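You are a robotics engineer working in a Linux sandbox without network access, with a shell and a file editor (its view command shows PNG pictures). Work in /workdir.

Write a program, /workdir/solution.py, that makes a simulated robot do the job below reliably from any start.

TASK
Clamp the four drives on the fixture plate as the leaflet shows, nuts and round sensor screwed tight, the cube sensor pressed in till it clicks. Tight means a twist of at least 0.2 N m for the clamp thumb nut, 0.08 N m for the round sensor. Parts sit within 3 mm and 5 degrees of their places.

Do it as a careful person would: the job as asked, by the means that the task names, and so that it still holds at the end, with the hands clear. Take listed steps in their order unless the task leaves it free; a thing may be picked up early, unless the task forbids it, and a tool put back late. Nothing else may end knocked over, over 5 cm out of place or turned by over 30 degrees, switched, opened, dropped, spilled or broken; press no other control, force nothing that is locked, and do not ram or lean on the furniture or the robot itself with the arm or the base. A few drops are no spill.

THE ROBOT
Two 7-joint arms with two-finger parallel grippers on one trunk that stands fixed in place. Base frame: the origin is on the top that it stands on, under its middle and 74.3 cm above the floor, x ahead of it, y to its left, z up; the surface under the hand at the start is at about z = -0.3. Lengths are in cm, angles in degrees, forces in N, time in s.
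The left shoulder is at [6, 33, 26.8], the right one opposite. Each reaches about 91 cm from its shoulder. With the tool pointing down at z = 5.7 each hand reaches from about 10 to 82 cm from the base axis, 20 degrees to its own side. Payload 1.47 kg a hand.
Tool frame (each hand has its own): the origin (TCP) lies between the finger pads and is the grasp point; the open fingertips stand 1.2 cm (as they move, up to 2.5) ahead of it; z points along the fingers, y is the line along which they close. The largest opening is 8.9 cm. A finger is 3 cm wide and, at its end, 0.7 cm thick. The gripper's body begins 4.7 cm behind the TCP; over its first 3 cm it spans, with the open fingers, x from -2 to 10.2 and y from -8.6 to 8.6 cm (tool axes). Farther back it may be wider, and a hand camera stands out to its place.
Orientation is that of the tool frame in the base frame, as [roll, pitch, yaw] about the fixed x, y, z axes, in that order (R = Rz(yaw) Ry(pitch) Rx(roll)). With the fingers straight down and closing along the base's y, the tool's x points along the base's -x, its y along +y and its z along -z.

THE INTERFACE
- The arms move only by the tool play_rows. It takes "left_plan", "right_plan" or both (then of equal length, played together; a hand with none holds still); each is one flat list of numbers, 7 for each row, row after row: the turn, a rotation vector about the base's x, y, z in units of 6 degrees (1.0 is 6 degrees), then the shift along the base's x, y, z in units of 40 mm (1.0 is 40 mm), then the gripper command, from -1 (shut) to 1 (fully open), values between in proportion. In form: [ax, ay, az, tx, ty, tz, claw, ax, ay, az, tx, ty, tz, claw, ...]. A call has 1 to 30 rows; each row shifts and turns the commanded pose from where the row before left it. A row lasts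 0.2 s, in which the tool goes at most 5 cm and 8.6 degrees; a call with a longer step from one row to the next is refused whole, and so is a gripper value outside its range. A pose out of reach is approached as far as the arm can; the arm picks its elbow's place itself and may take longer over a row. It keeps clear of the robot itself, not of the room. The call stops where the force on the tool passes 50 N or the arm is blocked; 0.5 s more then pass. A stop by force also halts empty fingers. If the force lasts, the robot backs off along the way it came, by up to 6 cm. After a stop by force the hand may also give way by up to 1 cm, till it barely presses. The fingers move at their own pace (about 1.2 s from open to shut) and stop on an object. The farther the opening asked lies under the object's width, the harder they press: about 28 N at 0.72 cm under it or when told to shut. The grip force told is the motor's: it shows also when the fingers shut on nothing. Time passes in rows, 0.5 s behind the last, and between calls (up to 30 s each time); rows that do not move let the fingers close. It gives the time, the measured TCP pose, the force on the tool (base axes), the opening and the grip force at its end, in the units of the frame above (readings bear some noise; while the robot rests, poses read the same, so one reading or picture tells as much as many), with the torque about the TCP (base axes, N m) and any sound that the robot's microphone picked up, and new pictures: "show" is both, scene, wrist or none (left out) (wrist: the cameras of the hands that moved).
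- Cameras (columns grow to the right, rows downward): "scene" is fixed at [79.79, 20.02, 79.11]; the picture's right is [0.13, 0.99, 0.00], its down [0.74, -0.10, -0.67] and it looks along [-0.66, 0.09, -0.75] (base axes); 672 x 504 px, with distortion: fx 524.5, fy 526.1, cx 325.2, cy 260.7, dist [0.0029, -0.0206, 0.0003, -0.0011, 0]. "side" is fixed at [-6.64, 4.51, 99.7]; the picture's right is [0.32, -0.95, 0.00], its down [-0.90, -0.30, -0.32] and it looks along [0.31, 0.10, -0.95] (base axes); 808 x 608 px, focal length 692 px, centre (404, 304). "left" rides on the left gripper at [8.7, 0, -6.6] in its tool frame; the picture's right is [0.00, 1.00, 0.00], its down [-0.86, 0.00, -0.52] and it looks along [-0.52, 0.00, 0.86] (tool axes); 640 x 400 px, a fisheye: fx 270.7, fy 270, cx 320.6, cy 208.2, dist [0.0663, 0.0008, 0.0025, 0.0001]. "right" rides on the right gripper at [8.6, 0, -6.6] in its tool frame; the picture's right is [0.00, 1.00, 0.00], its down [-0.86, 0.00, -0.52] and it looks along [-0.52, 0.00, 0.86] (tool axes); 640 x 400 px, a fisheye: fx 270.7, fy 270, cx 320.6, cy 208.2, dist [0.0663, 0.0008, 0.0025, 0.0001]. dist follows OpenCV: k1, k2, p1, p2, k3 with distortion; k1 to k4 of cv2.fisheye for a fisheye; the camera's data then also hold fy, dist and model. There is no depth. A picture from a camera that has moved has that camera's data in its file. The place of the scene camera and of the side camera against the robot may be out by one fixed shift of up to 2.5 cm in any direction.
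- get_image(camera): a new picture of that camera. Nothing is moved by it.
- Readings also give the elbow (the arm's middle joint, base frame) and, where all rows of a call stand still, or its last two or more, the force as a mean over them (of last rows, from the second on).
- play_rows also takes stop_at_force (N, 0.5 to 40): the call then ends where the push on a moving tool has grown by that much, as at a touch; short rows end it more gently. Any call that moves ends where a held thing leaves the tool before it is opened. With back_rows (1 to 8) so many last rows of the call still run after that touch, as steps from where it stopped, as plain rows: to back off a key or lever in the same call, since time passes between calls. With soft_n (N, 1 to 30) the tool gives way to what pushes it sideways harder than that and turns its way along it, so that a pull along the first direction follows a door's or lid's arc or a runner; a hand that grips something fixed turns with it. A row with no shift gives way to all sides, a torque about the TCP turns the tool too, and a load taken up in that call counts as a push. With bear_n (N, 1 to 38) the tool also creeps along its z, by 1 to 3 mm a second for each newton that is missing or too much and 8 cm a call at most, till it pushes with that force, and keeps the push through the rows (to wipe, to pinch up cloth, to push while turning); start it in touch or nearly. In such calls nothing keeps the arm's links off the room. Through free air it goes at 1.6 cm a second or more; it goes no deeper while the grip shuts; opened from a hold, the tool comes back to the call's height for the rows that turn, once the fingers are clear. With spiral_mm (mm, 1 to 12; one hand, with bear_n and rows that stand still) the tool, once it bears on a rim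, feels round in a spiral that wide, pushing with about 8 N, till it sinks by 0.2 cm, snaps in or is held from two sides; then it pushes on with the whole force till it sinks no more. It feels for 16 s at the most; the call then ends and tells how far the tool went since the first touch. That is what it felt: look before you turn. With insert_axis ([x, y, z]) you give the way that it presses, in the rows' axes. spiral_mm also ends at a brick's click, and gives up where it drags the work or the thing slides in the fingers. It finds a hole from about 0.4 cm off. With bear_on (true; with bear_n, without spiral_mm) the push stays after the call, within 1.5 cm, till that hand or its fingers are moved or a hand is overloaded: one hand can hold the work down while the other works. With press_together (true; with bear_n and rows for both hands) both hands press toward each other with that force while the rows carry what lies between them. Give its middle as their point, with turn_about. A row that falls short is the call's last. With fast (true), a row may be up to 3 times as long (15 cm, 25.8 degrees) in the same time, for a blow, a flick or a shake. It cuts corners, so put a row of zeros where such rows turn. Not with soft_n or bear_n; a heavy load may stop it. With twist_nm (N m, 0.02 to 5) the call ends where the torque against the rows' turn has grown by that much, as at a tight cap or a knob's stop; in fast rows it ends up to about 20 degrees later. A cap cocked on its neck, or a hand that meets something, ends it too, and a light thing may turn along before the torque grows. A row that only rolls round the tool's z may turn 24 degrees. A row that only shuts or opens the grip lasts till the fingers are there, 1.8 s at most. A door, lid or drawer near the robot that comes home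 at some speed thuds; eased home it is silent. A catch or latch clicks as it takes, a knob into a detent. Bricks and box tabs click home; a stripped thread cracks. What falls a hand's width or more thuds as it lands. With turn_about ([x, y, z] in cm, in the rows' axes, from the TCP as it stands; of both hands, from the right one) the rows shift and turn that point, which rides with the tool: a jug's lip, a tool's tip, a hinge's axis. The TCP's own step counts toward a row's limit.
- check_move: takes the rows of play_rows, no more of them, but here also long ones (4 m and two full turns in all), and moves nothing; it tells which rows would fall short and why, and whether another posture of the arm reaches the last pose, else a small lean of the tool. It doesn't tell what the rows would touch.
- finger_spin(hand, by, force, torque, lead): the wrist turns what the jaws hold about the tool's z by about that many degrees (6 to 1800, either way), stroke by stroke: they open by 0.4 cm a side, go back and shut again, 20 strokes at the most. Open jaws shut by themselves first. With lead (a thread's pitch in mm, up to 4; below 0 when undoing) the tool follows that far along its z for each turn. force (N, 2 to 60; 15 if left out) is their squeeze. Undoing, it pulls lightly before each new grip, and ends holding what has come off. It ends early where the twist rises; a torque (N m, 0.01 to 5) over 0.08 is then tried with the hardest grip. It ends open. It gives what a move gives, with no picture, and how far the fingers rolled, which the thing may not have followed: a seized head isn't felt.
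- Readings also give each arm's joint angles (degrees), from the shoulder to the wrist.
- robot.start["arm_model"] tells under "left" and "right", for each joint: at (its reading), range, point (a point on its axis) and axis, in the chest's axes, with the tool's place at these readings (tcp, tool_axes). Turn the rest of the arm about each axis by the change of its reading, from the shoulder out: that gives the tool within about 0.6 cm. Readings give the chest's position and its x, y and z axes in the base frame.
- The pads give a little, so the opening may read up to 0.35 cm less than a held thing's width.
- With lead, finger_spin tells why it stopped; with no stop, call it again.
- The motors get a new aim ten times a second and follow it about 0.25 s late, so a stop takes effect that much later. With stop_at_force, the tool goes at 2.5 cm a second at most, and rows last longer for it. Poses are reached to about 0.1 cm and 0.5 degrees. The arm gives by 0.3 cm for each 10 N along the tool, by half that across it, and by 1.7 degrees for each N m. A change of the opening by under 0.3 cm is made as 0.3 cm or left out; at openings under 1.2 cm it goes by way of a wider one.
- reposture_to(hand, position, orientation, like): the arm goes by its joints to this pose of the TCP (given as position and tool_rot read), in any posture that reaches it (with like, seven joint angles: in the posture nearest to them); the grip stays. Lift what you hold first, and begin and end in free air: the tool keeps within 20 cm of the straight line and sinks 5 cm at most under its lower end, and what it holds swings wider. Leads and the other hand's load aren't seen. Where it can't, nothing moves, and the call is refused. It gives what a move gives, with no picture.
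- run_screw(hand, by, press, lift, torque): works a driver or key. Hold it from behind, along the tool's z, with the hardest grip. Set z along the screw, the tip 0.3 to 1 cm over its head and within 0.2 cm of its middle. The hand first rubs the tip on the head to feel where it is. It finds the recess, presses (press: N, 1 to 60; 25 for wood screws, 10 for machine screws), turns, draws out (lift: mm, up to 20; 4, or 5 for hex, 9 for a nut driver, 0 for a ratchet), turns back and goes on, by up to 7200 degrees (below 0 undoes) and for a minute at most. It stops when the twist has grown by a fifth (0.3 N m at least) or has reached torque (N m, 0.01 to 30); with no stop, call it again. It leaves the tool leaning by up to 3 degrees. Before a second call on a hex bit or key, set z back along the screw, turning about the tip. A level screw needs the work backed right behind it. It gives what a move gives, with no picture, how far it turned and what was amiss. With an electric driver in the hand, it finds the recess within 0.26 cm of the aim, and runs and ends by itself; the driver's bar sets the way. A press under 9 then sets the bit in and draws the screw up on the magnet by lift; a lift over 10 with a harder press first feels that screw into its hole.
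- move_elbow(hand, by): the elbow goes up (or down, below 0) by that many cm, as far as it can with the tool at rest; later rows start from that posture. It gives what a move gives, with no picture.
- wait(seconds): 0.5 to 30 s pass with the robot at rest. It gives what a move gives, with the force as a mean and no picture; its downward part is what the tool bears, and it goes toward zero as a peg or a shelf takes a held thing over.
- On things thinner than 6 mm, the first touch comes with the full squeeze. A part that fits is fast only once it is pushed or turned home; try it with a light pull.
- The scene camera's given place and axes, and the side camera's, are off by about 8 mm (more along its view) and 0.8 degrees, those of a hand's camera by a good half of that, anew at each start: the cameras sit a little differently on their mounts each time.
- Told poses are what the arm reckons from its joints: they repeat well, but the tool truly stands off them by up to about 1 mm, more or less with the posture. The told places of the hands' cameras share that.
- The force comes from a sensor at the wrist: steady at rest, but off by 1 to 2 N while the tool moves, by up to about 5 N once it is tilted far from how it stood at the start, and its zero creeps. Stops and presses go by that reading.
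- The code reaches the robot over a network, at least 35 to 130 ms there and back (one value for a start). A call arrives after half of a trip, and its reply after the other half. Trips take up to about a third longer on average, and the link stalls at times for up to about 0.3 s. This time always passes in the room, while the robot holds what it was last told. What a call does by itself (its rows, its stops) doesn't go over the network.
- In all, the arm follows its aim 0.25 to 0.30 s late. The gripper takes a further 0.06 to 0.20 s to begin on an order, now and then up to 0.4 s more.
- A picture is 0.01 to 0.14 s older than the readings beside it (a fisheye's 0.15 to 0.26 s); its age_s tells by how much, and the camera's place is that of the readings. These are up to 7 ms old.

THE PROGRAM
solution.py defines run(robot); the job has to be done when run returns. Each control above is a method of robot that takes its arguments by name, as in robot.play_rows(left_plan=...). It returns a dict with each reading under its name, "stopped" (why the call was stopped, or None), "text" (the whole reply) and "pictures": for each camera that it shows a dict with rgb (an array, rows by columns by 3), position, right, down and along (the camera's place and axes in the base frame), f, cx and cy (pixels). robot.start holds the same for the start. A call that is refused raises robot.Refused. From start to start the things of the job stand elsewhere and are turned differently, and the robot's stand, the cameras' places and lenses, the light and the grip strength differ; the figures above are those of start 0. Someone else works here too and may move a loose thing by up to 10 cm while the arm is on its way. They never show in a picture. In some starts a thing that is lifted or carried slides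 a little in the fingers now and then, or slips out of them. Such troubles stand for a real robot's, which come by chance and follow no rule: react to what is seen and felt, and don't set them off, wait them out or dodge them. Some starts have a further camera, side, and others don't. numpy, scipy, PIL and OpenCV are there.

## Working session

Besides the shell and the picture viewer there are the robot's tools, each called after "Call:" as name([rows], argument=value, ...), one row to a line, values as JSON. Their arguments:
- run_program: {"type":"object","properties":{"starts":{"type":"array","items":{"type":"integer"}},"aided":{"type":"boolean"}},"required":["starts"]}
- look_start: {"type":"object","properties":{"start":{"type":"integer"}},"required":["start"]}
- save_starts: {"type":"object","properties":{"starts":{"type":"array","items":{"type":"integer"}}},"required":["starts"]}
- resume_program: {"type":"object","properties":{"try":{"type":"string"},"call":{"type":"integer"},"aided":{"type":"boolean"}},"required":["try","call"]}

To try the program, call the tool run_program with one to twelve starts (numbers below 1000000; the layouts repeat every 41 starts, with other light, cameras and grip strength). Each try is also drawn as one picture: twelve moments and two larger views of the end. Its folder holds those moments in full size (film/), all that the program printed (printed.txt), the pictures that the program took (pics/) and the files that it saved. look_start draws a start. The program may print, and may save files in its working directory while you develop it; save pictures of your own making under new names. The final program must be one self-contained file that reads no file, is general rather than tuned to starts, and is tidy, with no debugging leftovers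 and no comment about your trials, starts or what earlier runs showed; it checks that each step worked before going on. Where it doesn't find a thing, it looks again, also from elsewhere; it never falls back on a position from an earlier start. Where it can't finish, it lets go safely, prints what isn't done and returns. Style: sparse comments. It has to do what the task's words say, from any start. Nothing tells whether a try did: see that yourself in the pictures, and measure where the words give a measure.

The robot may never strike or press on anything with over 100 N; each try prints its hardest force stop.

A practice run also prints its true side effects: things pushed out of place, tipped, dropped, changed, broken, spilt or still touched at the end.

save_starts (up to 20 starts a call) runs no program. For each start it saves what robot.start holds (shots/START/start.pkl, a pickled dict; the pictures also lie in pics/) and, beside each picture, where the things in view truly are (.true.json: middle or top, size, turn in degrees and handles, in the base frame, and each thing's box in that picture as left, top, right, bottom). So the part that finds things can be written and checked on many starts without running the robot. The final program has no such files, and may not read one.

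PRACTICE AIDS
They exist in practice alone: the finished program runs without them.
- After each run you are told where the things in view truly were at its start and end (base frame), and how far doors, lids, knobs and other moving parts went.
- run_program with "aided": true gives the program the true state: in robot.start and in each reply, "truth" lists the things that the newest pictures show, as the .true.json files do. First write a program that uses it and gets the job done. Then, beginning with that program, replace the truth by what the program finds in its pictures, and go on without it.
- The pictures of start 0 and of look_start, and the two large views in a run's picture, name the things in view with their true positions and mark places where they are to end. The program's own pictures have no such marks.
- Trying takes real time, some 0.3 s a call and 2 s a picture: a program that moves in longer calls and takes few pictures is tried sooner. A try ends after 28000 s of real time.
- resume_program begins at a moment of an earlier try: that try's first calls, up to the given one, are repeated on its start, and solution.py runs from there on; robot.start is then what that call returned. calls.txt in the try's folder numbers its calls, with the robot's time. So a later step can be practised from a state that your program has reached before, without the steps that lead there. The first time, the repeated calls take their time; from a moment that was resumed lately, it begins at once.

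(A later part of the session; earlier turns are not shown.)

```bash
cd /workdir && cat src/a_geom.py src/b_arm.py src/c_shapes.py
```

```text
"""Builds the drive fixture: round sensor, combs, drives, sleeves, bar, nuts, cube sensor.

Lengths are in cm. A pose is a 4 x 4 matrix in the base frame unless it says otherwise.
"""
import contextlib
import copy
import functools
import itertools

import cv2
import numpy as np
from scipy import ndimage
from scipy.spatial.transform import Rotation

X, Y, Z = np.eye(3)
SIDES = (Z, X, -X, Y, -Y, -Z)
HANDS = ("left", "right")


# ---------------------------------------------------------------- geometry

def unit(v):
    v = np.asarray(v, float)
    return v / (np.linalg.norm(v, axis=-1, keepdims=True) + 1e-12)


def norm(v):
    return np.linalg.norm(v, axis=-1)


def pose(p=(0, 0, 0), R=np.eye(3)):
    T = np.eye(4)
    T[:3, :3], T[:3, 3] = R, p
    return T


def shift(x=0.0, y=0.0, z=0.0):
    return pose((x, y, z))


def turn(axis, degrees):
    return pose(R=Rotation.from_rotvec(unit(axis) * np.radians(degrees)).as_matrix())


def flat(x, y, z, yaw):
    return shift(x, y, z) @ turn(Z, yaw)


def inv(T):
    return pose(-T[:3, :3].T @ T[:3, 3], T[:3, :3].T)


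def apply(T, P):
    return np.asarray(P, float) @ T[:3, :3].T + T[:3, 3]


def about(point, T):
    return pose(point) @ T @ pose(-np.asarray(point))


def twist(x):
    return pose(x[:3], Rotation.from_rotvec(x[3:6]).as_matrix())


def untwist(T):
    return np.r_[T[:3, 3], Rotation.from_matrix(T[:3, :3]).as_rotvec()]


def yaw_of(T):
    return np.degrees(np.arctan2(T[1, 0], T[0, 0]))


def tilt_of(T):
    return np.degrees(np.arccos(np.clip(T[2, 2], -1, 1)))


def wrap(degrees, period=360.0):
    return (degrees + period / 2) % period - period / 2


def gap(A, B):
    """Distance and angle between two poses."""
    x = untwist(inv(A) @ B)
    return norm(x[:3]), np.degrees(norm(x[3:]))


def blend(A, B, share):
    return A @ twist(untwist(inv(A) @ B) * share)


def side_up(T):
    return max(SIDES, key=lambda side: side @ T[2, :3])


def is_level(T):
    return np.abs(T[2, :3]).max() > 1 - 1e-7


DOWN = turn(Y, 180)
from a_geom import *  #dev


# ---------------------------------------------------------------- arm model

def spin(axis, angles):
    """Rotation matrices about a coordinate axis (1 is y, 2 is z)."""
    c, s = np.cos(angles), np.sin(angles)
    R = np.zeros(np.shape(angles) + (3, 3))
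    i, j = (axis + 1) % 3, (axis + 2) % 3
    R[..., axis, axis], R[..., i, i], R[..., j, j], R[..., j, i], R[..., i, j] = 1, c, c, s, -s
    return R


def beads(a, b, radius, count):
    return np.c_[np.linspace(a, b, count), np.full(count, radius)]


# Spheres (x, y, z, radius) that wrap each link, from its joint, with all joints at zero.
LINK_SPHERES = {
    0: beads((0, 2, 0), (0, -3, 0), 5.5, 2),
    1: np.r_[beads((0, -7.3, 0), (0, -7.3, 10.7), 5.4, 3), beads((0, 0, 10.7), (0, 0, 16), 5.1, 2)],
    2: np.r_[beads((0, 0, -8), (2, -2.8, -1), 4.9, 2), beads((5.25, -3, 0), (5.25, 3, 0), 4.8, 2)],
    3: np.r_[beads((0, 6.5, 0), (-6, 5.5, 8), 4.6, 3), beads((-7.75, 0, 9), (-7.75, 0, 15), 4.7, 2)],
    4: np.r_[beads((0, 0, -15), (0, 5, -6), 4.3, 3), beads((0, 5, 0), (0, 1.5, 0), 4.3, 2)],
    5: np.r_[beads((0, -2, 0), (-7.6, 0, -0.3), 4.5, 3), beads((-7.6, 0, 3), (-7.6, 0, 8), 4.4, 2)],
}
HAND_SPHERES = np.array([[0, 0, -13, 4.8], [0, 2, -8.5, 4.0], [0, -2, -8.5, 4.0], [8.7, 0, -8.2, 2.6],
                         [-4.4, 0, -10.2, 2.7], [0, 6, -5.5, 2.6], [0, -6, -5.5, 2.6], [0, 0, -0.5, 3.3]])
# Folded further, the forearm comes too near the shoulder.
MOST_ELBOW = 175.0


class Arm:
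    """Forward and inverse kinematics of one arm, from the model that the robot tells."""

    def __init__(self, model, chest):
        P, A = np.array(model["point"], float), unit(model["axis"])
        tool = pose(model["tcp"], np.array(model["tool_axes"]).T)
        for i, angle in enumerate(model["at"]):
            back = about(P[i], turn(A[i], -angle))
            P[i + 1:], A[i + 1:], tool = apply(back, P[i + 1:]), A[i + 1:] @ back[:3, :3].T, back @ tool
        self.axis = np.abs(A).argmax(1)
        self.sign = np.sign(A[np.arange(7), self.axis])
        self.shoulder = P[0] + chest
        self.offsets = np.diff(np.r_[P, [tool[:3, 3]]], axis=0) * [1, 0, 1]
        self.tool = np.round(tool[:3, :3])
        self.low, self.high = np.array(model["range"], float).T
        self.high[3] = min(self.high[3], MOST_ELBOW)

    def frames(self, Q):
        Q = np.radians(np.atleast_2d(Q)) * self.sign
        R, p = np.eye(3), np.tile(self.shoulder, (len(Q), 1))
        turns, points = [], [p]
        for i in range(7):
            R = R @ spin(self.axis[i], Q[:, i])
            p = p + R @ self.offsets[i]
            turns.append(R)
            points.append(p)
        return turns + [R @ self.tool], points

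    def forward(self, q):
        R, p = self.frames(q)
        return pose(p[7][0], R[7][0])

    def spheres(self, Q):
        """Centres, radii and link numbers of the spheres that wrap the arm and its hand."""
        R, p = self.frames(Q)
        sets = {**LINK_SPHERES, 7: HAND_SPHERES}
        centres = [s[:, :3] @ R[k].transpose(0, 2, 1) + p[k][:, None] for k, s in sets.items()]
        return (np.concatenate(centres, 1), np.concatenate([s[:, 3] for s in sets.values()]),
                np.concatenate([np.full(len(s), k) for k, s in sets.items()]))

    def slack(self, Q):
        return np.minimum(Q - self.low, self.high - Q)

    def solve(self, T, step=6.0):
        """All postures that reach a pose, sampled along the last joint."""
        q7 = np.tile(np.radians(np.arange(self.low[6] + 1, self.high[6], step)), 4)
        side, flip = (np.repeat(v, len(q7) // 4) for v in ([1, 1, -1, -1], [1, -1, 1, -1]))
        R7 = T[:3, :3] @ self.tool.T
        R6 = R7 @ spin(2, -q7)
        reach = T[:3, 3] - R7 @ self.offsets[6] - R6 @ self.offsets[5] - self.shoulder
        upper, fore = self.offsets[1] + self.offsets[2], self.offsets[3]
        with np.errstate(invalid="ignore"):
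            bend = np.arccos(((reach ** 2).sum(1) - upper @ upper - fore @ fore) / (2 * norm(upper) * norm(fore)))
            q4 = bend + np.arctan2(upper[0], upper[2]) - np.arctan2(fore[0], fore[2])
            a = upper @ spin(1, q4) + fore
            b = np.einsum("nji,nj->ni", R6, reach)
            q6 = side * np.arccos(a[:, 2] / np.hypot(b[:, 0], b[:, 2])) - np.arctan2(b[:, 0], b[:, 2])
            b = np.einsum("nij,nj->ni", spin(1, q6), b)
            q5 = np.arctan2(a[:, 1], a[:, 0]) - np.arctan2(b[:, 1], b[:, 0])
            R3 = R6 @ spin(1, -q6) @ spin(2, -q5) @ spin(1, -q4)
            q2 = flip * np.arccos(R3[:, 2, 2])
        q1 = np.arctan2(flip * R3[:, 1, 2], flip * R3[:, 0, 2])
        q3 = np.arctan2(flip * R3[:, 2, 1], -flip * R3[:, 2, 0])
        Q = np.degrees(np.c_[q1, q2, q3, q4, q5, q6, q7]) * self.sign
        Q = wrap(Q[np.isfinite(Q).all(1)])
        return Q[self.slack(Q).min(1) > 0]

    def follow(self, Q, T, rounds=3):
        """The nearest postures that reach a pose close by."""
        Q = np.array(np.atleast_2d(Q), float)
        for _ in range(rounds):
            R, p = self.frames(Q)
            axes = np.stack([R[i][:, :, self.axis[i]] * self.sign[i] for i in range(7)], 1)
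            J = np.concatenate([np.cross(axes, p[7][:, None] - np.stack(p[:7], 1)) / 30, axes], 2)
            miss = np.c_[(T[:3, 3] - p[7]) / 30, Rotation.from_matrix(T[:3, :3] @ R[7].transpose(0, 2, 1)).as_rotvec()]
            Q += np.degrees(J @ np.linalg.solve(J.transpose(0, 2, 1) @ J + 1e-4 * np.eye(6), miss[..., None]))[..., 0]
        return Q, norm(miss) < 0.01
from b_arm import *  #dev


# ---------------------------------------------------------------- shapes of the parts

class Solid:
    """A convex piece between two polygons with equally many corners."""

    def __init__(self, low, high, paint, drawn="all"):
        self.low, self.high = low, high = np.asarray(low, float), np.asarray(high, float)
        self.paint, self.drawn = paint, drawn
        self.centre = np.r_[low, high].mean(0)
        self.radius = norm(np.r_[low, high] - self.centre).max()
        lid = np.cross(low[1] - low[0], low[2] - low[1])
        normals = unit(np.r_[np.cross(np.roll(low, -1, 0) - low, high - low), [lid, lid]])
        points = np.r_[low, low[:1], high[:1]]
        self.normals = normals * np.sign(((points - self.centre) * normals).sum(1))[:, None]
        self.levels = (self.normals * points).sum(1)

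    def moved(self, T):
        return Solid(apply(T, self.low), apply(T, self.high), self.paint, self.drawn)

    def holds(self, P):
        return (P @ self.normals.T <= self.levels).all(1)

    def hides(self, P, eye, margin=0.0):
        sight, away = eye - P, eye - self.centre
        hidden = (sight @ away) ** 2 > (sight ** 2).sum(1) * (away @ away - (self.radius + 2 * margin) ** 2)
        if not hidden.any():
            return hidden
        room, rate = self.levels + margin - 0.01 - P[hidden] @ self.normals.T, sight[hidden] @ self.normals.T + 1e-9
        enter = np.where(rate < 0, room / rate, 0).max(1, initial=0)
        leave = np.where(rate > 0, room / rate, 1).min(1, initial=1)
        hidden[hidden] = enter < leave
        return hidden

    def edges(self):
        n, N = len(self.low), self.normals
        for i in range(n if self.drawn else 0):
            yield self.high[i], self.high[(i + 1) % n], N[i], N[-1]
            if self.drawn != "top":
                yield self.low[i], self.high[i], N[i], N[(i - 1) % n]
            if self.drawn == "all":
                yield self.low[i], self.low[(i + 1) % n], N[i], N[-2]

    def skin(self, spacing):
        """Scattered points of the surface and their normals."""
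        a, b, c, d = self.low, np.roll(self.low, -1, 0), np.roll(self.high, -1, 0), self.high
        triangles = np.concatenate([np.stack(np.broadcast_arrays(*t), 1)
                                    for t in ((a, b, c), (a, c, d), (a, b, a.mean(0)), (c, d, d.mean(0)))])
        normals = np.r_[self.normals[:-2], self.normals[:-2], np.repeat(self.normals[-2:], len(a), 0)]
        area = np.cumsum(norm(np.cross(triangles[:, 1] - triangles[:, 0], triangles[:, 2] - triangles[:, 0]))) / 2
        index = np.searchsorted(area, np.arange(0, area[-1], spacing ** 2))
        shares = np.random.default_rng(0).dirichlet([1, 1, 1], len(index))
        return np.einsum("nk,nkj->nj", shares, triangles[index]), normals[index]


def prism(outline, z0, z1, paint, drawn="all"):
    outline = np.asarray(outline, float)
    return Solid(*(np.c_[outline, np.full(len(outline), z)] for z in (z0, z1)), paint, drawn)


def block(x0, x1, y0, y1, z0, z1, paint, drawn="all"):
    return prism([(x0, y0), (x1, y0), (x1, y1), (x0, y1)], z0, z1, paint, drawn)


def rod(radius, z0, z1, paint, drawn="all", at=(0, 0), sides=32):
    angles = np.arange(sides) * 2 * np.pi / sides
    return prism(radius * np.c_[np.cos(angles), np.sin(angles)] + at, z0, z1, paint, drawn)


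def rail(axis, start, end, profile, paint):
    """A profile drawn out along x (axis 0) or y (axis 1)."""
    return Solid(*(np.insert(np.array(profile, float), axis, v, 1) for v in (start, end)), paint)


class Shape:
    """Edge and surface samples of a part, and the coarse bodies (centre, half size, round) that bound it."""

    def __init__(self, solids, spacing, bodies=None, is_round=False):
        self.solids, self.spacing, self.is_round = solids, spacing, is_round
        self.corners = np.concatenate([np.r_[s.low, s.high] for s in solids])
        low, high = self.corners.min(0), self.corners.max(0)
        self.centre, self.half = (low + high) / 2, (high - low) / 2
        self.bodies = bodies or [(self.centre, self.half, is_round)]
        rows, paints, skins, skin_paints = [], [], [], []
        for solid in solids:
            others = [s for s in solids if s is not solid]
            for a, b, n1, n2 in solid.edges():
                count = max(1, round(norm(b - a) / spacing))
                P = a + np.outer((np.arange(count) + 0.5) / count, b - a)
                P = P[~self.seam(P, n1, n2, [s for s in others if s.paint == solid.paint])]
                rows += [(*p, *((b - a) / count), *n1, *n2) for p in P]
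                paints += [solid.paint] * len(P)
            P, N = solid.skin(1.6 * spacing)
            bare = ~np.any([s.holds(P + 0.004 * N) for s in others] + [np.zeros(len(P), bool)], 0)
            skins.append(np.c_[P, N][bare])
            skin_paints += [solid.paint] * bare.sum()
        self.points, self.steps, self.n1, self.n2 = np.split(np.array(rows), 4, 1)
        self.smooth = (self.n1 * self.n2).sum(1) > 0.9
        self.skin, self.skin_normals = np.split(np.concatenate(skins), 2, 1)
        self.paints, self.skin_paints = np.array(paints), np.array(skin_paints)

    @staticmethod
    def seam(P, n1, n2, others):
        """Where a face runs on flush into another piece, so that no edge shows."""
        def inside(offset):
            return np.any([s.holds(P + 0.02 * offset) for s in others] + [np.zeros(len(P), bool)], 0)
        return (inside(n1 - n2) | inside(n2 - n1)) & ~inside(n1 + n2)

    def hides(self, P, eye):
        hidden = np.zeros(len(P), bool)
        near = norm(np.cross(unit(eye - P), self.centre - P)) < norm(self.half)
        if near.any():
            hidden[near] = np.any([s.hides(P[near], eye) for s in self.solids], 0)
        return hidden


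PLATE_TOP, STUD_X, STUD_TOP, COLLAR_TOP = 1.2, 7.2, 11.25, 1.5
BOSS, BOSS_TOP, BOSS_STUD_TOP = (7.4, -5.2), 2.4, 2.9
POCKET_Y, POCKET_FLOOR, RIM_TOP = 4.8, 1.3, 1.6
SLOTS, SLOT_FLOOR = (-3.9, -1.3, 1.3, 3.9), 0.8
SLEEVE_SEAT, SLEEVE_LENGTH, BAR_THICKNESS, CLIP_TOP = 1.78, 7.32, 1.2, 1.6
BAR_SEAT = SLEEVE_SEAT + SLEEVE_LENGTH
RACK_FLOOR, BOARD_TOP, PEGS = 0.6, 0.6, ((-2.8, 6.2), (2.8, 6.2))
# The leaflet's order, toward the round sensor.
DRIVES = ("red", "yellow", "blue", "green")


def plate_shape():
    solids = [block(-9, 9, -6.8, 6.8, 0, PLATE_TOP - 0.06, "pale", "top"), rod(1.0, PLATE_TOP, BOSS_TOP, "steel", at=BOSS),
              rod(0.25, BOSS_TOP, BOSS_STUD_TOP, "steel", "", BOSS, 8)]
    bodies = [((0, 0, RIM_TOP / 2), (9, 6.8, RIM_TOP / 2), False), ((*BOSS, BOSS_TOP / 2), (1, 1, BOSS_TOP / 2), True)]
    for side in (-1, 1):
        at = (side * STUD_X, 0)
        solids += [rod(1.25, PLATE_TOP, COLLAR_TOP, "steel", at=at), rod(0.4, COLLAR_TOP, STUD_TOP, "steel", "upper", at)]
        bodies.append(((*at, STUD_TOP / 2), (0.4, 0.4, STUD_TOP / 2), True))
        for axis, length, inner in ((0, 5.75, 1.05), (1, 1.45, 5.35)):
            profile = np.array([(0, PLATE_TOP), (0.4, PLATE_TOP), (0.4, RIM_TOP), (0.15, RIM_TOP), (0, RIM_TOP - 0.15)])
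            wall = rail(axis, -length, length, profile + [inner, 0], "steel")
            solids += [wall.moved(flat(0, side * POCKET_Y, 0, yaw)) for yaw in (0, 180)]
    return Shape(solids, 0.25, bodies)


def comb_shape():
    solids = [rail(0, -5.3, 5.3, [(-1, 0), (-0.25, 0), (-0.25, 2.75), (-0.5, 3), (-1, 3)], "cream"),
              block(-5.3, 5.3, -0.25, 1, 0, SLOT_FLOOR, "cream")]
    for x in (-2.6, 0, 2.6):
        tooth = np.array([(-0.88, SLOT_FLOOR), (0.88, SLOT_FLOOR), (0.88, 2.75), (0.64, 3), (-0.64, 3), (-0.88, 2.75)])
        solids.append(rail(1, -0.25, 1, tooth + [x, 0], "cream"))
    for side in (-1, 1):
        tooth = np.array([(4.32, SLOT_FLOOR), (5.3, SLOT_FLOOR), (5.3, 3), (4.56, 3), (4.32, 2.75)])
        solids.append(rail(1, -0.25, 1, tooth * [side, 1], "cream"))
    return Shape(solids, 0.2)


def bar_shape():
    top = BAR_THICKNESS
    wall = rail(0, -1.13, 1.13, [(0.83, top + 0.02), (1.13, top + 0.02), (1.13, CLIP_TOP), (0.83, CLIP_TOP)], "dark")
    return Shape([block(-8.6, 8.6, -1.5, 1.5, top - 0.03, top, "pale", "top"),
                  block(-8.6, 8.6, -1.5, 1.5, 0.03, top - 0.03, "steel", ""), block(-8.6, 8.6, -1.5, 1.5, 0.03, 0, "pale", "top")]
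                 + [rod(0.5, *face, "hole", "top", (x, 0)) for x in (-STUD_X, STUD_X) for face in ((top, top + 0.005), (0, -0.005))]
                 + [wall.moved(turn(Z, yaw)) for yaw in (0, 90, 180, 270)], 0.2,
                 [((0, 0, top / 2), (8.6, 1.5, top / 2), False), ((0, 0, CLIP_TOP / 2), (1.13, 1.13, CLIP_TOP / 2), False)])


def drive_shape(paint):
    return Shape([block(-0.34, 0.34, -5, 5, 0, 7, paint), block(-0.348, -0.34, -2.8, 2.8, 1.7, 5, "label", ""),
                  block(-0.22, 0.22, 5, 5.008, 0.8, 5.2, "hole", "")], 0.25)


SHAPES = {
    "plate": plate_shape(),
    "comb": comb_shape(),
    "bar": bar_shape(),
    "sleeve": Shape([rod(0.9, 0, SLEEVE_LENGTH, "black"), rod(0.5, -0.005, SLEEVE_LENGTH + 0.005, "hole")],
                    0.15, is_round=True),
    "nut": Shape([rod(0.8, 0, 0.7, "brass"), rod(1.33, 0.7, 1.9, "brass"), rod(0.44, -0.005, 1.905, "hole")],
                 0.12, is_round=True),
    "round": Shape([rod(0.93, 0, 0.8, "olive", sides=6), rod(0.8, 0.8, 2.5, "steel"), rod(0.81, 1.25, 2.15, "maroon"),
                    Solid(rod(0.8, 2.5, 2.6, "steel").low, rod(0.7, 2.5, 2.6, "steel").high, "steel", "top"),
                    rod(0.28, 2.6, 3.1, "olive", sides=16)], 0.1, is_round=True),
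    "cube": Shape([block(-0.785, 0.785, -0.785, 0.785, 0, 1.585, "purple"), rod(0.26, 1.6, 2.2, "olive", sides=16)], 0.1),
    "board": Shape([block(-5, 5, -9, 9, 0, BOARD_TOP, "dark")], 0.4,
                   [((0, 0, BOARD_TOP / 2), (5, 9, BOARD_TOP / 2), False)] + [((*p, 1.1), (0.4, 0.4, 1.1), True) for p in PEGS]),
    "rack": Shape([block(-5.5, 5.5, -6, 6, 0, RACK_FLOOR, "dark"), block(-4.75, 4.75, -5.5, 5.5, RACK_FLOOR, 2.4, "dark", "")],
                  0.4, [((0, 0, 0.3), (5.5, 6, 0.3), False), ((0, 0, 1.2), (4.75, 5.5, 1.2), False)]),
    **{colour: drive_shape("brass" if colour == "yellow" else colour) for colour in DRIVES},
}
# What the two holders come stocked with.
STOCK = {
    "rack": [(colour, shift(x, 0, RACK_FLOOR)) for colour, x in zip(("yellow", "green", "red", "blue"), SLOTS)],
    "board": [("sleeve", shift(*peg, BOARD_TOP)) for peg in PEGS],
}
SHAPES.update({f"full {holder}": Shape(SHAPES[holder].solids + [s.moved(T) for kind, T in stock for s in SHAPES[kind].solids], 0.35)
               for holder, stock in STOCK.items()})
BOSS_SHAPE = Shape(SHAPES["plate"].solids[1:3], 0.12)

FULL_OPENING = 8.9


def tip_reach(opening):
    """How far the fingertips stand ahead of the TCP; they swing forward as they close."""
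    return np.sqrt(5.5 ** 2 - (opening / 2 - 0.9) ** 2) - 3.07


def finger_solids(opening):
    y, z = opening / 2, tip_reach(opening)
    finger = [block(-1.5, 1.5, y, y + 0.7, z - 3.8, z, "dark"), block(-1.3, 1.3, y + 0.7, y + 1.35, z - 4.5, z - 1.2, "dark", ""),
              block(-1.9, 1.9, y - 0.3 if y > 1 else y + 0.1, y + 6, z - 8, z - 3.7, "dark", "")]
    return finger + [s.moved(turn(Z, 180)) for s in finger] + [block(-2.2, 2.2, -5.3, 5.3, -8, -4.6, "steel")]


def pads_shape(opening):
    """The fingertips, of which only the silhouette shows."""
    y, z = opening / 2, tip_reach(opening)
    finger = [block(-1.42, 1.42, y, y + 0.2, z - 3.2, z - 0.15, "dark", "upper"),
              block(-1.47, 1.47, y + 0.2, y + 0.7, z - 1.1, z - 0.11, "dark", "upper"),
              block(-1.47, 1.47, y + 0.2, y + 1.3, z - 4, z - 1.1, "dark", "")]
    shape = Shape(finger + [s.moved(turn(Z, 180)) for s in finger], 0.1)
    shape.smooth[:] = True
    return shape


def shell(low, high, spacing):
    """Points on the faces of a box."""
    axes = [np.linspace(a, b, int(np.ceil((b - a) / spacing)) + 1) for a, b in zip(low, high)]
    P = np.stack(np.meshgrid(*axes), -1).reshape(-1, 3)
    return P[(np.isclose(P, low) | np.isclose(P, high)).any(1)]


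@functools.lru_cache(None)
def hand_points(openings):
    """Points on the fingers, and on the rest of the hand, in the tool frame."""
    fingers, links = [], []
    for opening in openings:
        y, z = opening / 2, tip_reach(opening)
        fingers += [shell((-1.45, y, z - 3.8), (1.45, y + 0.7, z - 0.03), 0.7),
                    shell((-1.3, y + 1.35, z - 4.5), (1.3, y + 1.35, z - 1.2), 0.7)]
        links += [shell((-1.5, y + out, z - back), (1.5, y + out, z - back), 0.75)
                  for out, back in ((1.8, 4.5), (2.4, 5.1), (3, 5.7), (3.7, 6), (4.4, 6.3), (5.1, 6.5), (5.1, 7.5))]
    fingers, links = np.concatenate(fingers), np.concatenate(links)
    wrist = shell((-4.3, -5, -16), (3.6, 5, -9), 1.3)
    rest = [links, links * [1, -1, 1], shell((-2.2, -5.3, -8), (2.2, 5.3, -4.7), 1.1),
            wrist[norm(wrist[:, :2]) < 5.6], shell((7, -1.6, -10), (10.5, 1.6, -6), 1.1),
            shell((-5.9, -1.6, -12.2), (-3.5, 1.6, -8.1), 1.2), np.linspace((3.5, 0, -11), (7, 0, -8.5), 5)]
    return np.r_[fingers, fingers * [1, -1, 1]], np.concatenate(rest)
```

```bash
cd /workdir && cat src/d_vision.py src/f_world.py
```

```text
from c_shapes import *  #dev


# ---------------------------------------------------------------- pictures

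BENCH_COLOUR = np.array([110.0, 135.0, 155.0])


def paint_masks(rgb):
    """For each paint, the pixels of a white-balanced picture that may show it."""
    r, g, b = np.moveaxis(np.log(rgb + 8), -1, 0)
    warm, cool, light = r - g, b - g, rgb.max(-1)
    grey = (np.abs(warm) < 0.13) & (np.abs(cool) < 0.17) & (cool - warm < 0.19)
    whitish = (warm > -0.09) & (warm < 0.15) & (cool > -0.25) & (cool - warm < 0.1) & (light > 45)
    dark = (light < 88) & (np.abs(warm) < 0.25) & (np.abs(cool) < 0.2) & ((cool - warm < 0.22) | (light < 50))
    return {
        "bench": (warm < -0.07) & (cool > 0.03) & (cool < 0.27) & (cool - warm > 0.17) & (light > 55),
        "pale": grey & (light > 75),
        "cream": np.float16(whitish * np.where(warm - 2 * cool > 0.03, 1, 0.4)),
        "label": (np.abs(warm) < 0.2) & (np.abs(cool) < 0.25),
        "dark": dark,
        "black": np.float16(dark * np.where(light < 52, 1, 0.6)),
        "red": (warm > 0.33) & (cool > -0.4) & (cool < 0.25),
        "maroon": (warm > 0.08) & (cool > -0.2) & (cool < warm + 0.07) & (cool < 0.35) & (light > 38),
        "olive": (warm > -0.2) & (warm < 0.42) & (cool < -0.08) & (light > 30),
        "brass": (warm > -0.06) & (warm < 0.42) & (cool < np.where(light > 200, -0.15, -0.33)) & (light > 35),
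        "green": (warm < -0.2) & (cool < -0.12) & (light > 35),
        "blue": (cool > 0.3) & (warm < 0.02) & (light > 45),
        "purple": (warm > 0.1) & (cool > 0.18) & (cool > 0.8 * warm) & (light > 38),
    }


class View:
    """A picture from a hand's fisheye camera, with what of the robot stood in it."""

    def __init__(self, picture, hand):
        self.hand, self.rgb = hand, picture["rgb"]
        axes = Rotation.from_matrix(np.c_[picture["right"], picture["down"], picture["along"]]).as_matrix()
        self.told = pose(picture["position"], axes)
        self.focal = np.array([picture["f"], picture["fy"]])
        self.middle = np.array([picture["cx"], picture["cy"]]) - 0.5
        self.bend = np.r_[1, picture["dist"]][::-1]
        self.tool, self.fingers = hand.pose, finger_solids(hand.opening)
        self.load = hand.load and (hand.load, hand.pose @ hand.held)
        self.spheres = []
        for side in (hand, hand.other):
            C, r, link = side.arm.spheres(side.joints)
            self.spheres += list(np.c_[C[0], r][(link < 5) | (side is not hand)]) + list(beads(C[0, 0], C[0, 0] - 24 * Z, 5.5, 5))

    @property
    def camera(self):
        return self.told @ self.hand.mount

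    @property
    def eye(self):
        return self.camera[:3, 3]

    def image(self):
        burnt = np.clip((self.rgb.min(-1, keepdims=True) - 215.0) / 30, 0, 1)
        gains = self.hand.gains + burnt * (self.hand.gains.mean() - self.hand.gains)
        return cv2.GaussianBlur(np.float32(self.rgb * gains), (0, 0), 0.6)

    def masks(self):
        return paint_masks(self.image)

    def project(self, P):
        L = apply(inv(self.camera), P)
        aside = np.hypot(L[..., 0], L[..., 1]) + 1e-12
        angle = np.arctan2(aside, L[..., 2])
        return L[..., :2] * (angle * np.polyval(self.bend, angle ** 2) / aside)[..., None] * self.focal + self.middle

    def rays(self, pixels):
        """Sight lines in the camera's axes."""
        v = (pixels - self.middle) / self.focal
        angle = radius = norm(v) + 1e-12
        for _ in range(15):
            angle = radius / np.polyval(self.bend, angle ** 2)
        return np.c_[v * (np.sin(angle) / radius)[:, None], np.cos(angle)]

    def frames(self, pixels):
        return (pixels > 2).all(-1) & (pixels < np.array(self.rgb.shape[1::-1]) - 3).all(-1) & (norm(pixels - self.middle) < 305)

    def index(self, pixels):
        column, row = np.moveaxis(np.clip(pixels + 0.5, 0, np.array(self.rgb.shape[1::-1]) - 1).astype(int), -1, 0)
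        return row, column

    def lookup(self, mask, pixels):
        return mask[self.index(pixels)]

    def sees(self, P, others=(), margin=0.0):
        """Which points lie in the picture, hidden neither by the robot nor by the given (part, pose) pairs."""
        seen, eye, back = self.frames(self.project(P)), self.eye, inv(self.tool)
        for solid in self.fingers:
            seen[seen] = ~solid.hides(apply(back, P[seen]), apply(back, eye), margin)
        sight, spheres = P[seen] - eye, np.array(self.spheres)
        ahead = unit(sight) @ (spheres[:, :3] - eye).T
        seen[seen] = ~((ahead > 0) & (ahead < norm(sight)[:, None])
                       & (norm(spheres[:, :3] - eye) ** 2 - ahead ** 2 < spheres[:, 3] ** 2)).any(1)
        for part, T in others:
            seen[seen] = ~part.shape.hides(apply(inv(T), P[seen]), apply(inv(T), eye))
        return seen

    def open_area(self):
        """The pixels that show the room rather than the robot."""
        rows, columns = self.rgb.shape[:2]
        pixels = np.stack(np.meshgrid(np.arange(1.5, columns, 4), np.arange(1.5, rows, 4)), -1)
        area = self.frames(pixels)
        area[area] = self.sees(apply(self.camera, 80 * self.rays(pixels[area])), [self.load] if self.load else [], 0.5)
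        return np.kron(area, np.ones((4, 4), bool))

    def shows(self, paints, pixels):
        """1 where a pixel shows its paint, 0 where it does not, NaN for paints that mirror or vanish."""
        shown = np.full(len(pixels), np.nan)
        for paint in set(paints) & set(self.masks):
            shown[paints == paint] = self.lookup(self.masks[paint], pixels[paints == paint])
        # Glare can burn these two white.
        shown[np.isin(paints, ("brass", "cream")) & (shown < 1) & (self.lookup(self.rgb, pixels).min(-1) > 225)] = 0.8
        return shown


# ---------------------------------------------------------------- fitting a shape to pictures

class Outline:
    """The edges of a shape that a view shows, and the picture's edges found across each of them."""

    def __init__(self, view, shape, T, others, reach):
        eye = apply(inv(T), view.eye)
        sight = unit(eye - shape.points)
        f1, f2 = (sight * shape.n1).sum(1), (sight * shape.n2).sum(1)
        rim = f1 * f2 < 0
        seen = rim | ((np.minimum(f1, f2) > 0.1) & ~shape.smooth)
        # Bright metal mirrors the bench along its lower edges.
        seen &= (shape.paints != "pale") | (f2 > 0)
        lifted = shape.points + 0.02 * unit(shape.n1 + shape.n2)
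        seen[seen] = view.sees(apply(T, lifted[seen]), others)
        seen[seen] = ~shape.hides(lifted[seen], eye)
        self.count = seen.sum()
        if not self.count:
            return
        P, centre, rim = apply(T, shape.points[seen]), apply(T, shape.centre), rim[seen]
        sheen = ((np.maximum(f1, f2) < 0.25) & ~shape.smooth)[seen, None]
        self.pixels = pixels = view.project(P)
        slopes = np.stack([view.project(P + 0.01 * axis) - pixels for axis in (X, Y, Z)], -1) / 0.01
        along = np.einsum("nij,nj->ni", slopes, shape.steps[seen] @ T[:3, :3].T)
        across = unit(along)[:, ::-1] * [1, -1]
        rate = np.einsum("ni,nij->nj", across, slopes)
        outward = np.sign((rate * ((shape.n1 + shape.n2)[seen] @ T[:3, :3].T)).sum(1, keepdims=True))
        self.across = across = across * outward
        self.rates = np.c_[rate, np.cross(P - centre, rate)] * outward
        self.weights = np.minimum(norm(along), 4) / 4 * np.where(rim, 1, 0.5) * np.where(shape.paints[seen] == "steel", 0.5, 1)

        span = int(np.clip(reach * norm(rate).max() + 4, 5, 45))
        spots = pixels[:, None] + np.arange(-span, span + 0.1, 0.5)[:, None] * across[:, None]
        colours = np.mean([cv2.remap(view.image, np.float32(spots + side * unit(along)[:, None]), None, cv2.INTER_CUBIC,
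                                     borderMode=cv2.BORDER_REPLICATE) for side in (-1, 0, 1)], 0)
        step = norm(colours[:, 4:] - colours[:, :-4])
        before, here, after = step[:, :-2], step[:, 1:-1], step[:, 2:]
        contrast = np.where((here > before) & (here >= after), here / (norm(colours[:, 3:-3]) + 60), 0)
        best = np.argsort(-contrast, 1)[:, :3 + span // 3]
        before, here, after, contrast = (np.take_along_axis(a, best, 1) for a in (before, here, after, contrast))
        self.offsets = (best + 3 + np.clip((after - before) / (4 * here - 2 * before - 2 * after + 1e-6), -1, 1)) / 2 - span
        inside = pixels[:, None] + (self.offsets - 1.6)[..., None] * across[:, None]
        wrong = view.shows(np.repeat(shape.paints[seen], best.shape[1]), inside.reshape(-1, 2)).reshape(best.shape) == 0
        self.trust = contrast ** 2 / (contrast ** 2 + 0.07 ** 2) * np.where(wrong & ~sheen, 0.35, 1) * (0.7 + np.minimum(contrast, 0.3))

    def agreement(self, x, blur):
        return self.trust * np.exp(-0.5 * ((self.offsets - (self.rates @ x)[:, None]) / blur) ** 2)

    def votes(self, moves, blur):
        """How well the edges agree after each of many small moves."""
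        grid = np.arange(-46, 47)
        table = (self.trust[..., None] * np.exp(-0.5 * ((self.offsets[..., None] - grid) / blur) ** 2)).max(1)
        index = np.clip(np.float32(self.rates) @ np.float32(moves.T) + 46.5, 0, 92).astype(np.intp)
        return self.weights @ np.take_along_axis(table, index, 1)


class Fit:
    """A shape's pose refined on pictures. `spread` has the expected errors as columns of shift and turn."""

    def __init__(self, views, shape, T, spread, others=()):
        self.pose = T
        self.edges = self.firmness = self.paint = self.evidence = self.total = 0.0
        sizes = norm(spread[:3].T) + norm(spread[3:].T) * shape.half.max()
        used = np.zeros(len(sizes))
        for stage, (reach, blurs) in enumerate(((2.5 * sizes.max(), (2.5, 2, 1.5)), (0.1, (2, 1.4, 1, 1)), (0, (1, 0.7, 0.7)))):
            self.outlines = outlines = [o for o in (Outline(v, shape, self.pose, others, reach) for v in views) if o.count]
            if not outlines:
                return
            u = np.zeros(len(sizes))
            if stage == 0:
                tries = np.random.default_rng(0).normal(0, 1, (1200, len(u))) * np.linspace(0, 1.6, 1200)[:, None]
                tries *= sizes > 0.25 * sizes.max()
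                votes = sum(o.votes(tries @ spread.T, 1.8) for o in outlines)
                u = tries[np.argmax(votes * (1 - 0.012 * (tries ** 2).sum(1)))]
            for blur in np.repeat(blurs, 2):
                H, g = np.eye(len(u)), -used
                for o in outlines:
                    share = o.agreement(spread @ u, blur)
                    share = share / (share.sum(1, keepdims=True) + 0.15) * o.weights[:, None] / blur ** 2
                    J = o.rates @ spread
                    H, g = H + J.T @ (J * share.sum(1, keepdims=True)), g + J.T @ (share * o.offsets).sum(1)
                u = np.linalg.solve(H, g)
            used = used + u
            self.pose = about(apply(self.pose, shape.centre), twist(spread @ u)) @ self.pose
        weights = np.concatenate([o.weights for o in outlines])
        agreement = np.concatenate([o.agreement(spread @ u, 1.0).max(1) for o in outlines])
        self.evidence, self.edges = weights.sum(), weights @ agreement / weights.sum()
        # The few edges that alone fix the pose in some direction count for more.
        J = np.concatenate([o.rates for o in outlines]) * np.sqrt(weights)[:, None] * np.repeat([1, 1 / shape.half.max()], 3)
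        self.firmness = np.average(agreement, weights=(J @ np.linalg.inv(J.T @ J + 300 * np.eye(6)) * J).sum(1))
        right, area = painted(views, shape, self.pose, others)
        if area.any():
            self.paint = np.exp(np.average(np.log((right + 0.05 * area + 0.2) / (1.05 * area + 0.7)), weights=np.sqrt(area)))
        self.total = (self.edges - 0.3) * self.evidence + 0.5 * (right - 0.3 * area).sum()

    @property
    def score(self):
        return self.edges * self.paint


def painted(views, shape, T, others):
    """For each paint, how much of its surface is seen in the right colour, and how much is seen at all."""
    colours = shape.skin_paints
    right, area = np.zeros((2, len(colours)))
    for view in views:
        eye = apply(inv(T), view.eye)
        lifted = shape.skin + 0.02 * shape.skin_normals
        facing = (unit(eye - shape.skin) * shape.skin_normals).sum(1)
        seen = (facing > 0.25) & np.isin(colours, list(view.masks))
        seen[seen] = view.sees(apply(T, lifted[seen]), others)
        seen[seen] = ~shape.hides(lifted[seen], eye)
        area[seen] += facing[seen] ** 2
        right[seen] += facing[seen] ** 2 * view.shows(colours[seen], view.project(apply(T, shape.skin[seen])))
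    return np.array([(right[colours == colour].sum(), area[colours == colour].sum()) for colour in set(colours)]).T


def leeway(aside, up, tilt, yaw, axes=np.eye(3)):
    """A spread for Fit, from cm and degrees."""
    return np.kron(np.eye(2), axes) * np.r_[np.broadcast_to(aside, 2), up, np.radians(np.r_[np.broadcast_to(tilt, 2), yaw])]


# ---------------------------------------------------------------- calibrating the hand cameras

def balance_white(views):
    """Gains that give the bench its usual colour."""
    pixels = np.concatenate([cv2.blur(v.rgb, (5, 5))[v.open_area][::23] for v in views]).astype(float)
    r, g, b = np.log(pixels + 8).T
    bench = (b - r > 0.1) & (b - r < 0.8) & (np.abs(b - g - 0.4 * (b - r)) < 0.1) & (pixels[:, 1] > 75)
    tint = b - r
    counts, bins = np.histogram(tint[bench], np.arange(0.1, 0.8, 0.01))
    counts = ndimage.gaussian_filter1d(counts.astype(float), 2.0)
    peaks = np.flatnonzero((counts == ndimage.maximum_filter1d(counts, 9)) & (counts > 0.2 * counts.max()))
    return BENCH_COLOUR / np.median(pixels[bench & (np.abs(tint - bins[peaks[-1]]) < 0.05)], 0)


def match_views(views):
    """Spots seen in two views: both views' numbers and both sight lines."""
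    sift, spots = cv2.SIFT_create(1500, contrastThreshold=0.012, enable_precise_upscale=True), []
    for view in views:
        mask = cv2.erode(np.uint8(view.open_area), np.ones((17, 17)))
        keys, looks = sift.detectAndCompute(cv2.cvtColor(view.rgb, cv2.COLOR_RGB2GRAY), mask)
        small = np.array([k.size < 8 for k in keys])
        spots.append((view.rays(np.array([k.pt for k in keys]))[small], np.sqrt(looks / looks.sum(1, keepdims=True))[small]))
    matches = []
    for i, j in itertools.combinations(range(len(views)), 2):
        (a, looks_a), (b, looks_b) = spots[i], spots[j]
        planes = unit(np.cross(a @ views[i].told[:3, :3].T, views[j].eye - views[i].eye))
        alike = np.where(np.abs(planes @ views[j].told[:3, :3] @ b.T) < 0.07, looks_a @ looks_b.T, 0)
        best, (second, first) = alike.argmax(1), np.partition(alike, -2, 1)[:, -2:].T
        good = (alike.argmax(0)[best] == np.arange(len(a))) & (first > 0.9) & (1 - first < 0.55 * (1 - second))
        matches += [(i, j, *a[k], *b[best[k]]) for k in np.flatnonzero(good)]
    matches = np.array(matches)
    return matches[:, :2].T.astype(int), np.stack([matches[:, 2:5], matches[:, 5:]])


def adjust_mounts(views, numbers, rays, anchors):
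    """Sets each camera's place on its hand so that matched sight lines meet.

    `anchors` has for each hand a point, in the told and in the true camera's axes.
    """
    hands = list(dict.fromkeys(v.hand for v in views))
    owner, told = np.array([hands.index(v.hand) for v in views]), np.array([v.told for v in views])
    prior = np.array([0.3, 0.3, 0.7, 0.007, 0.007, 0.007] * len(hands) + ([0.04] * 3 + [0.0006] * 3) * len(views))
    x, rows = np.zeros(len(prior)), np.arange(numbers.shape[1])

    def lines(nudge):
        moves = x.reshape(-1, 6)
        C = (told @ [twist(m + nudge) for m in moves[owner] + moves[len(hands):]])[numbers]
        return list(zip(C[..., :3, 3], np.einsum("snij,snj->sni", C[..., :3, :3], rays)))

    def miss(first, second):
        na, nb = np.cross(second[0] - first[0], first[1]), np.cross(second[0] - first[0], second[1])
        return (na * second[1]).sum(1) / np.hypot(norm(na), norm(nb)) * views[0].focal[0]

    for blur in (8, 4, 2, 1, 0.6, 0.4, 0.4, 0.4):
        first, second = lines(0)
        errors, J = miss(first, second), np.zeros((len(rows), len(x)))
        for k, nudge in enumerate(np.eye(6) * 1e-5):
            moved = lines(nudge)
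            for view, changed in zip(numbers, (miss(moved[0], second), miss(first, moved[1]))):
                for slot in (owner[view], len(hands) + view):
                    J[rows, 6 * slot + k] += (changed - errors) / 1e-5
        weights = 1 / (1 + (errors / blur) ** 2) ** 2 / blur ** 2
        H, g = J.T @ (J * weights[:, None]) + np.diag(prior ** -2), J.T @ (weights * errors) + x / prior ** 2
        for hand, (given, seen) in anchors.items():
            own = slice(6 * hands.index(hand), 6 * hands.index(hand) + 6)
            A = np.c_[np.eye(3), np.cross(np.eye(3), seen).T] / 0.015
            H[own, own] += A.T @ A
            g[own] += A.T @ (apply(twist(x[own]), seen) - given) / 0.015
        x -= np.linalg.solve(H, g)
    for hand, move in zip(hands, x.reshape(-1, 6)):
        hand.mount = twist(move)


def calibrate(views):
    """Finds both cameras' colour gains and true places."""
    numbers, rays = match_views(views)
    adjust_mounts(views, numbers, rays, {})
    anchors = {}
    for hand in {v.hand for v in views}:
        own = [v for v in views if v.hand is hand]
        hand.gains = balance_white(own)
        still = copy.copy(own[-1])
        still.rgb, still.fingers = np.mean([v.rgb for v in own], 0), []
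        found = Fit([still], pads_shape(hand.opening), still.tool, leeway(0.15, 0.35, 0.1, 0.1, still.tool[:3, :3]))
        if found.edges > 0.6:
            anchors[hand] = (inv(still.told) @ still.tool)[:3, 3], (inv(still.camera) @ found.pose)[:3, 3]
    adjust_mounts(views, numbers, rays, anchors)
from d_vision import *  #dev


# ---------------------------------------------------------------- what stands where

class Part:
    def __init__(self, kind, name):
        self.kind, self.name, self.shape = kind, name, SHAPES[kind]
        self.pose = self.last_seen = self.slot = None

    def lay(self, T):
        """Notes the pose; a round part that lies has its y up, and a sleeve that stands has its z up."""
        up = T[2, :3]
        if self.shape.is_round and abs(up[2]) < 0.7:
            T = T @ turn(Z, -np.degrees(np.arctan2(up[0], up[1])))
        elif self.kind == "sleeve" and up[2] < 0:
            T = T @ about(self.shape.centre, DOWN)
        self.pose = T
        self.last_seen = self.centre

    @contextlib.contextmanager
    def imagined(self, T):
        here, self.pose = self.pose, T
        yield
        self.pose = here

    @property
    def centre(self):
        return apply(self.pose, self.shape.centre)

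    @property
    def top(self):
        return self.pose[2, 3] + self.pose[2, :3] @ self.shape.centre + np.abs(self.pose[2, :3]) @ self.shape.half

    def distance(self, P):
        local = apply(inv(self.pose), P)
        return np.min([body_distance(local - centre, half, is_round) for centre, half, is_round in self.shape.bodies], 0)


def body_distance(P, half, is_round):
    excess = np.abs(P) - half
    if is_round:
        excess = np.stack([np.hypot(P[..., 0], P[..., 1]) - half[0], excess[..., 2]], -1)
    return norm(np.maximum(excess, 0)) + np.minimum(excess.max(-1), 0)


# The bench is mapped on a grid; rows run along x and columns along y.
CELL = 0.4
GRID = np.stack(np.meshgrid(np.arange(-6, 66, CELL), np.arange(-60, 96, CELL), indexing="ij"), -1)
FLOORS = {"board": BOARD_TOP, "rack": RACK_FLOOR, "plate": PLATE_TOP}
# The heights at which a fallen part can come to lie.
ANY_FLOOR = (0.0, BOARD_TOP, PLATE_TOP, BOSS_TOP, POCKET_FLOOR + 3, RACK_FLOOR + 7, BAR_SEAT, BAR_SEAT + BAR_THICKNESS)
HOLDER_FLOORS = {"sleeve": BOARD_TOP, **dict.fromkeys(DRIVES, RACK_FLOOR)}
CLUTTER_HEIGHT, LEAFLET_DEPTH, LEAFLET_LEAN, LEAFLET_NEAREST = 4.0, 12.0, np.radians(30), 40.0
# How far from the line between the shoulders the arms may swing.
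ROAM = 68.0
# The robot's mast and the feet of its arms: pose, half size, round.
ROBOT_BODIES = [(shift(0, 0, 4), (5.6, 5.6, 4.5), True), (shift(-1.8, 0, 9.8), (9.4, 2.8, 1.5), False),
                (shift(0, 0, 11) @ turn(Y, -15.3) @ shift(z=40), (2.4, 2.4, 40), True),
                (shift(-15, 0, 85), (12, 16, 14), False)]
for _y in (-33, 33):
    ROBOT_BODIES += [(shift(6, _y, 11), (5.2, 5.2, 11), True), (shift(5, _y, 0), (8.5, 6.5, 1.2), False)]


class World:
    """The known parts, the leaflets, and a map of whatever else stands on the bench."""

    def __init__(self):
        self.parts, self.bumps = [], []
        self.level = -0.5
        self.leaflets = (LEAFLET_NEAREST - GRID[..., 0]) * np.cos(LEAFLET_LEAN)
        self.bench = self.inland = self.clutter = self.bare = None

    def placed(self, without=()):
        return [p for p in self.parts if p.pose is not None and p not in without]

    def around(self, part):
        return [(p, p.pose) for p in self.placed([part])]

    @staticmethod
    def robot_distance(P):
        return np.min([body_distance(apply(inv(T), P), half, r) for T, half, r in ROBOT_BODIES], 0)

    @staticmethod
    def berth_distance(P):
        """To the space round the feet of its arms that the robot keeps the hands out of."""
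        return np.hypot(P[..., 0] - 6, np.abs(P[..., 1]) - 33) - np.interp(P[..., 2], (6, 11), (7.6, 6.6))

    def wall_distance(self, P):
        """To the leaning leaflets, to whatever rises behind them, and to the bounds of the arms' space."""
        feet = P - np.minimum((P[..., 2:] - self.level) * np.tan(LEAFLET_LEAN), LEAFLET_DEPTH) * X
        return np.minimum(on_map(self.leaflets, feet), ROAM - np.hypot(P[..., 0] - 6, np.maximum(np.abs(P[..., 1]) - 33, 0)))

    def part_distance(self, P, without=(), within=6.0):
        d = np.full(P.shape[:-1], within)
        for part in self.placed(without):
            close = norm(P - part.centre) < norm(part.shape.half) + within
            if close.any():
                d[close] = np.minimum(d[close], part.distance(P[close]))
        return d

    def distance(self, P, without=(), within=6.0):
        """From points to the nearest thing on the bench; exact only up to `within`."""
        height, d = P[..., 2] - self.level, self.wall_distance(P)
        if self.clutter is None:
            return np.minimum(d, height - STUD_TOP - 1)
        low = height < STUD_TOP + 2 + within
        clutter = np.maximum(on_map(self.clutter, P[low]), height[low] - CLUTTER_HEIGHT)
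        d[low] = np.min([d[low], clutter, self.part_distance(P[low], without, within)], 0)
        return np.min([d] + [p.distance(P) for p in self.placed(without) if p.top > self.level + STUD_TOP + 2], 0)

    def supports(self, part, T):
        """Whether a part in this pose rests on the bench or on another part, and does not run through one."""
        P = apply(T, part.shape.skin)
        holders = ("plate", "rack", "comb", "board") if part.kind in HOLDER_FLOORS else ("plate",)
        if (self.part_distance(P, [p for p in self.parts if p is part or p.kind in holders]) < -0.15).mean() > 0.12:
            return False
        low = P[P[:, 2] < P[:, 2].mean()]
        height = low[:, 2].min() - self.floor(part, T)
        return part.kind == "plate" or abs(height) < 0.4 or height > 0 and self.part_distance(low, [part]).min() < 0.3

    def floor(self, part, T):
        """The height of the bench, or of the flat thing on it, under the middle of a part in this pose."""
        below = apply(T, part.shape.centre) * [1, 1, 0] + (self.level + 0.3) * Z
        return self.level + max((FLOORS.get(p.kind, 0) for p in self.placed([part]) if p.distance(below) < 0), default=0)

    def settled(self, part, T):
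        """The pose made level and put on its floor, where it nearly is so already."""
        shape, up, centre = part.shape, side_up(T), apply(T, part.shape.centre)
        level = about(centre, pose(R=Rotation.align_vectors([Z], [T[:3, :3] @ up])[0].as_matrix())) @ T
        corners = apply(level, shape.corners)
        if norm(corners - apply(T, shape.corners)).max() > 0.2 or shape.is_round and not up[2]:
            return T
        floor = self.floor(part, T)
        drop = floor - corners[:, 2].min()
        return shift(z=drop) @ level if abs(drop) < (0.28 if floor > self.level else 0.4) else level


def on_map(values, P):
    return ndimage.map_coordinates(values, np.moveaxis((P[..., :2] - GRID[0, 0]) / CELL, -1, 0), order=1, mode="nearest")
```

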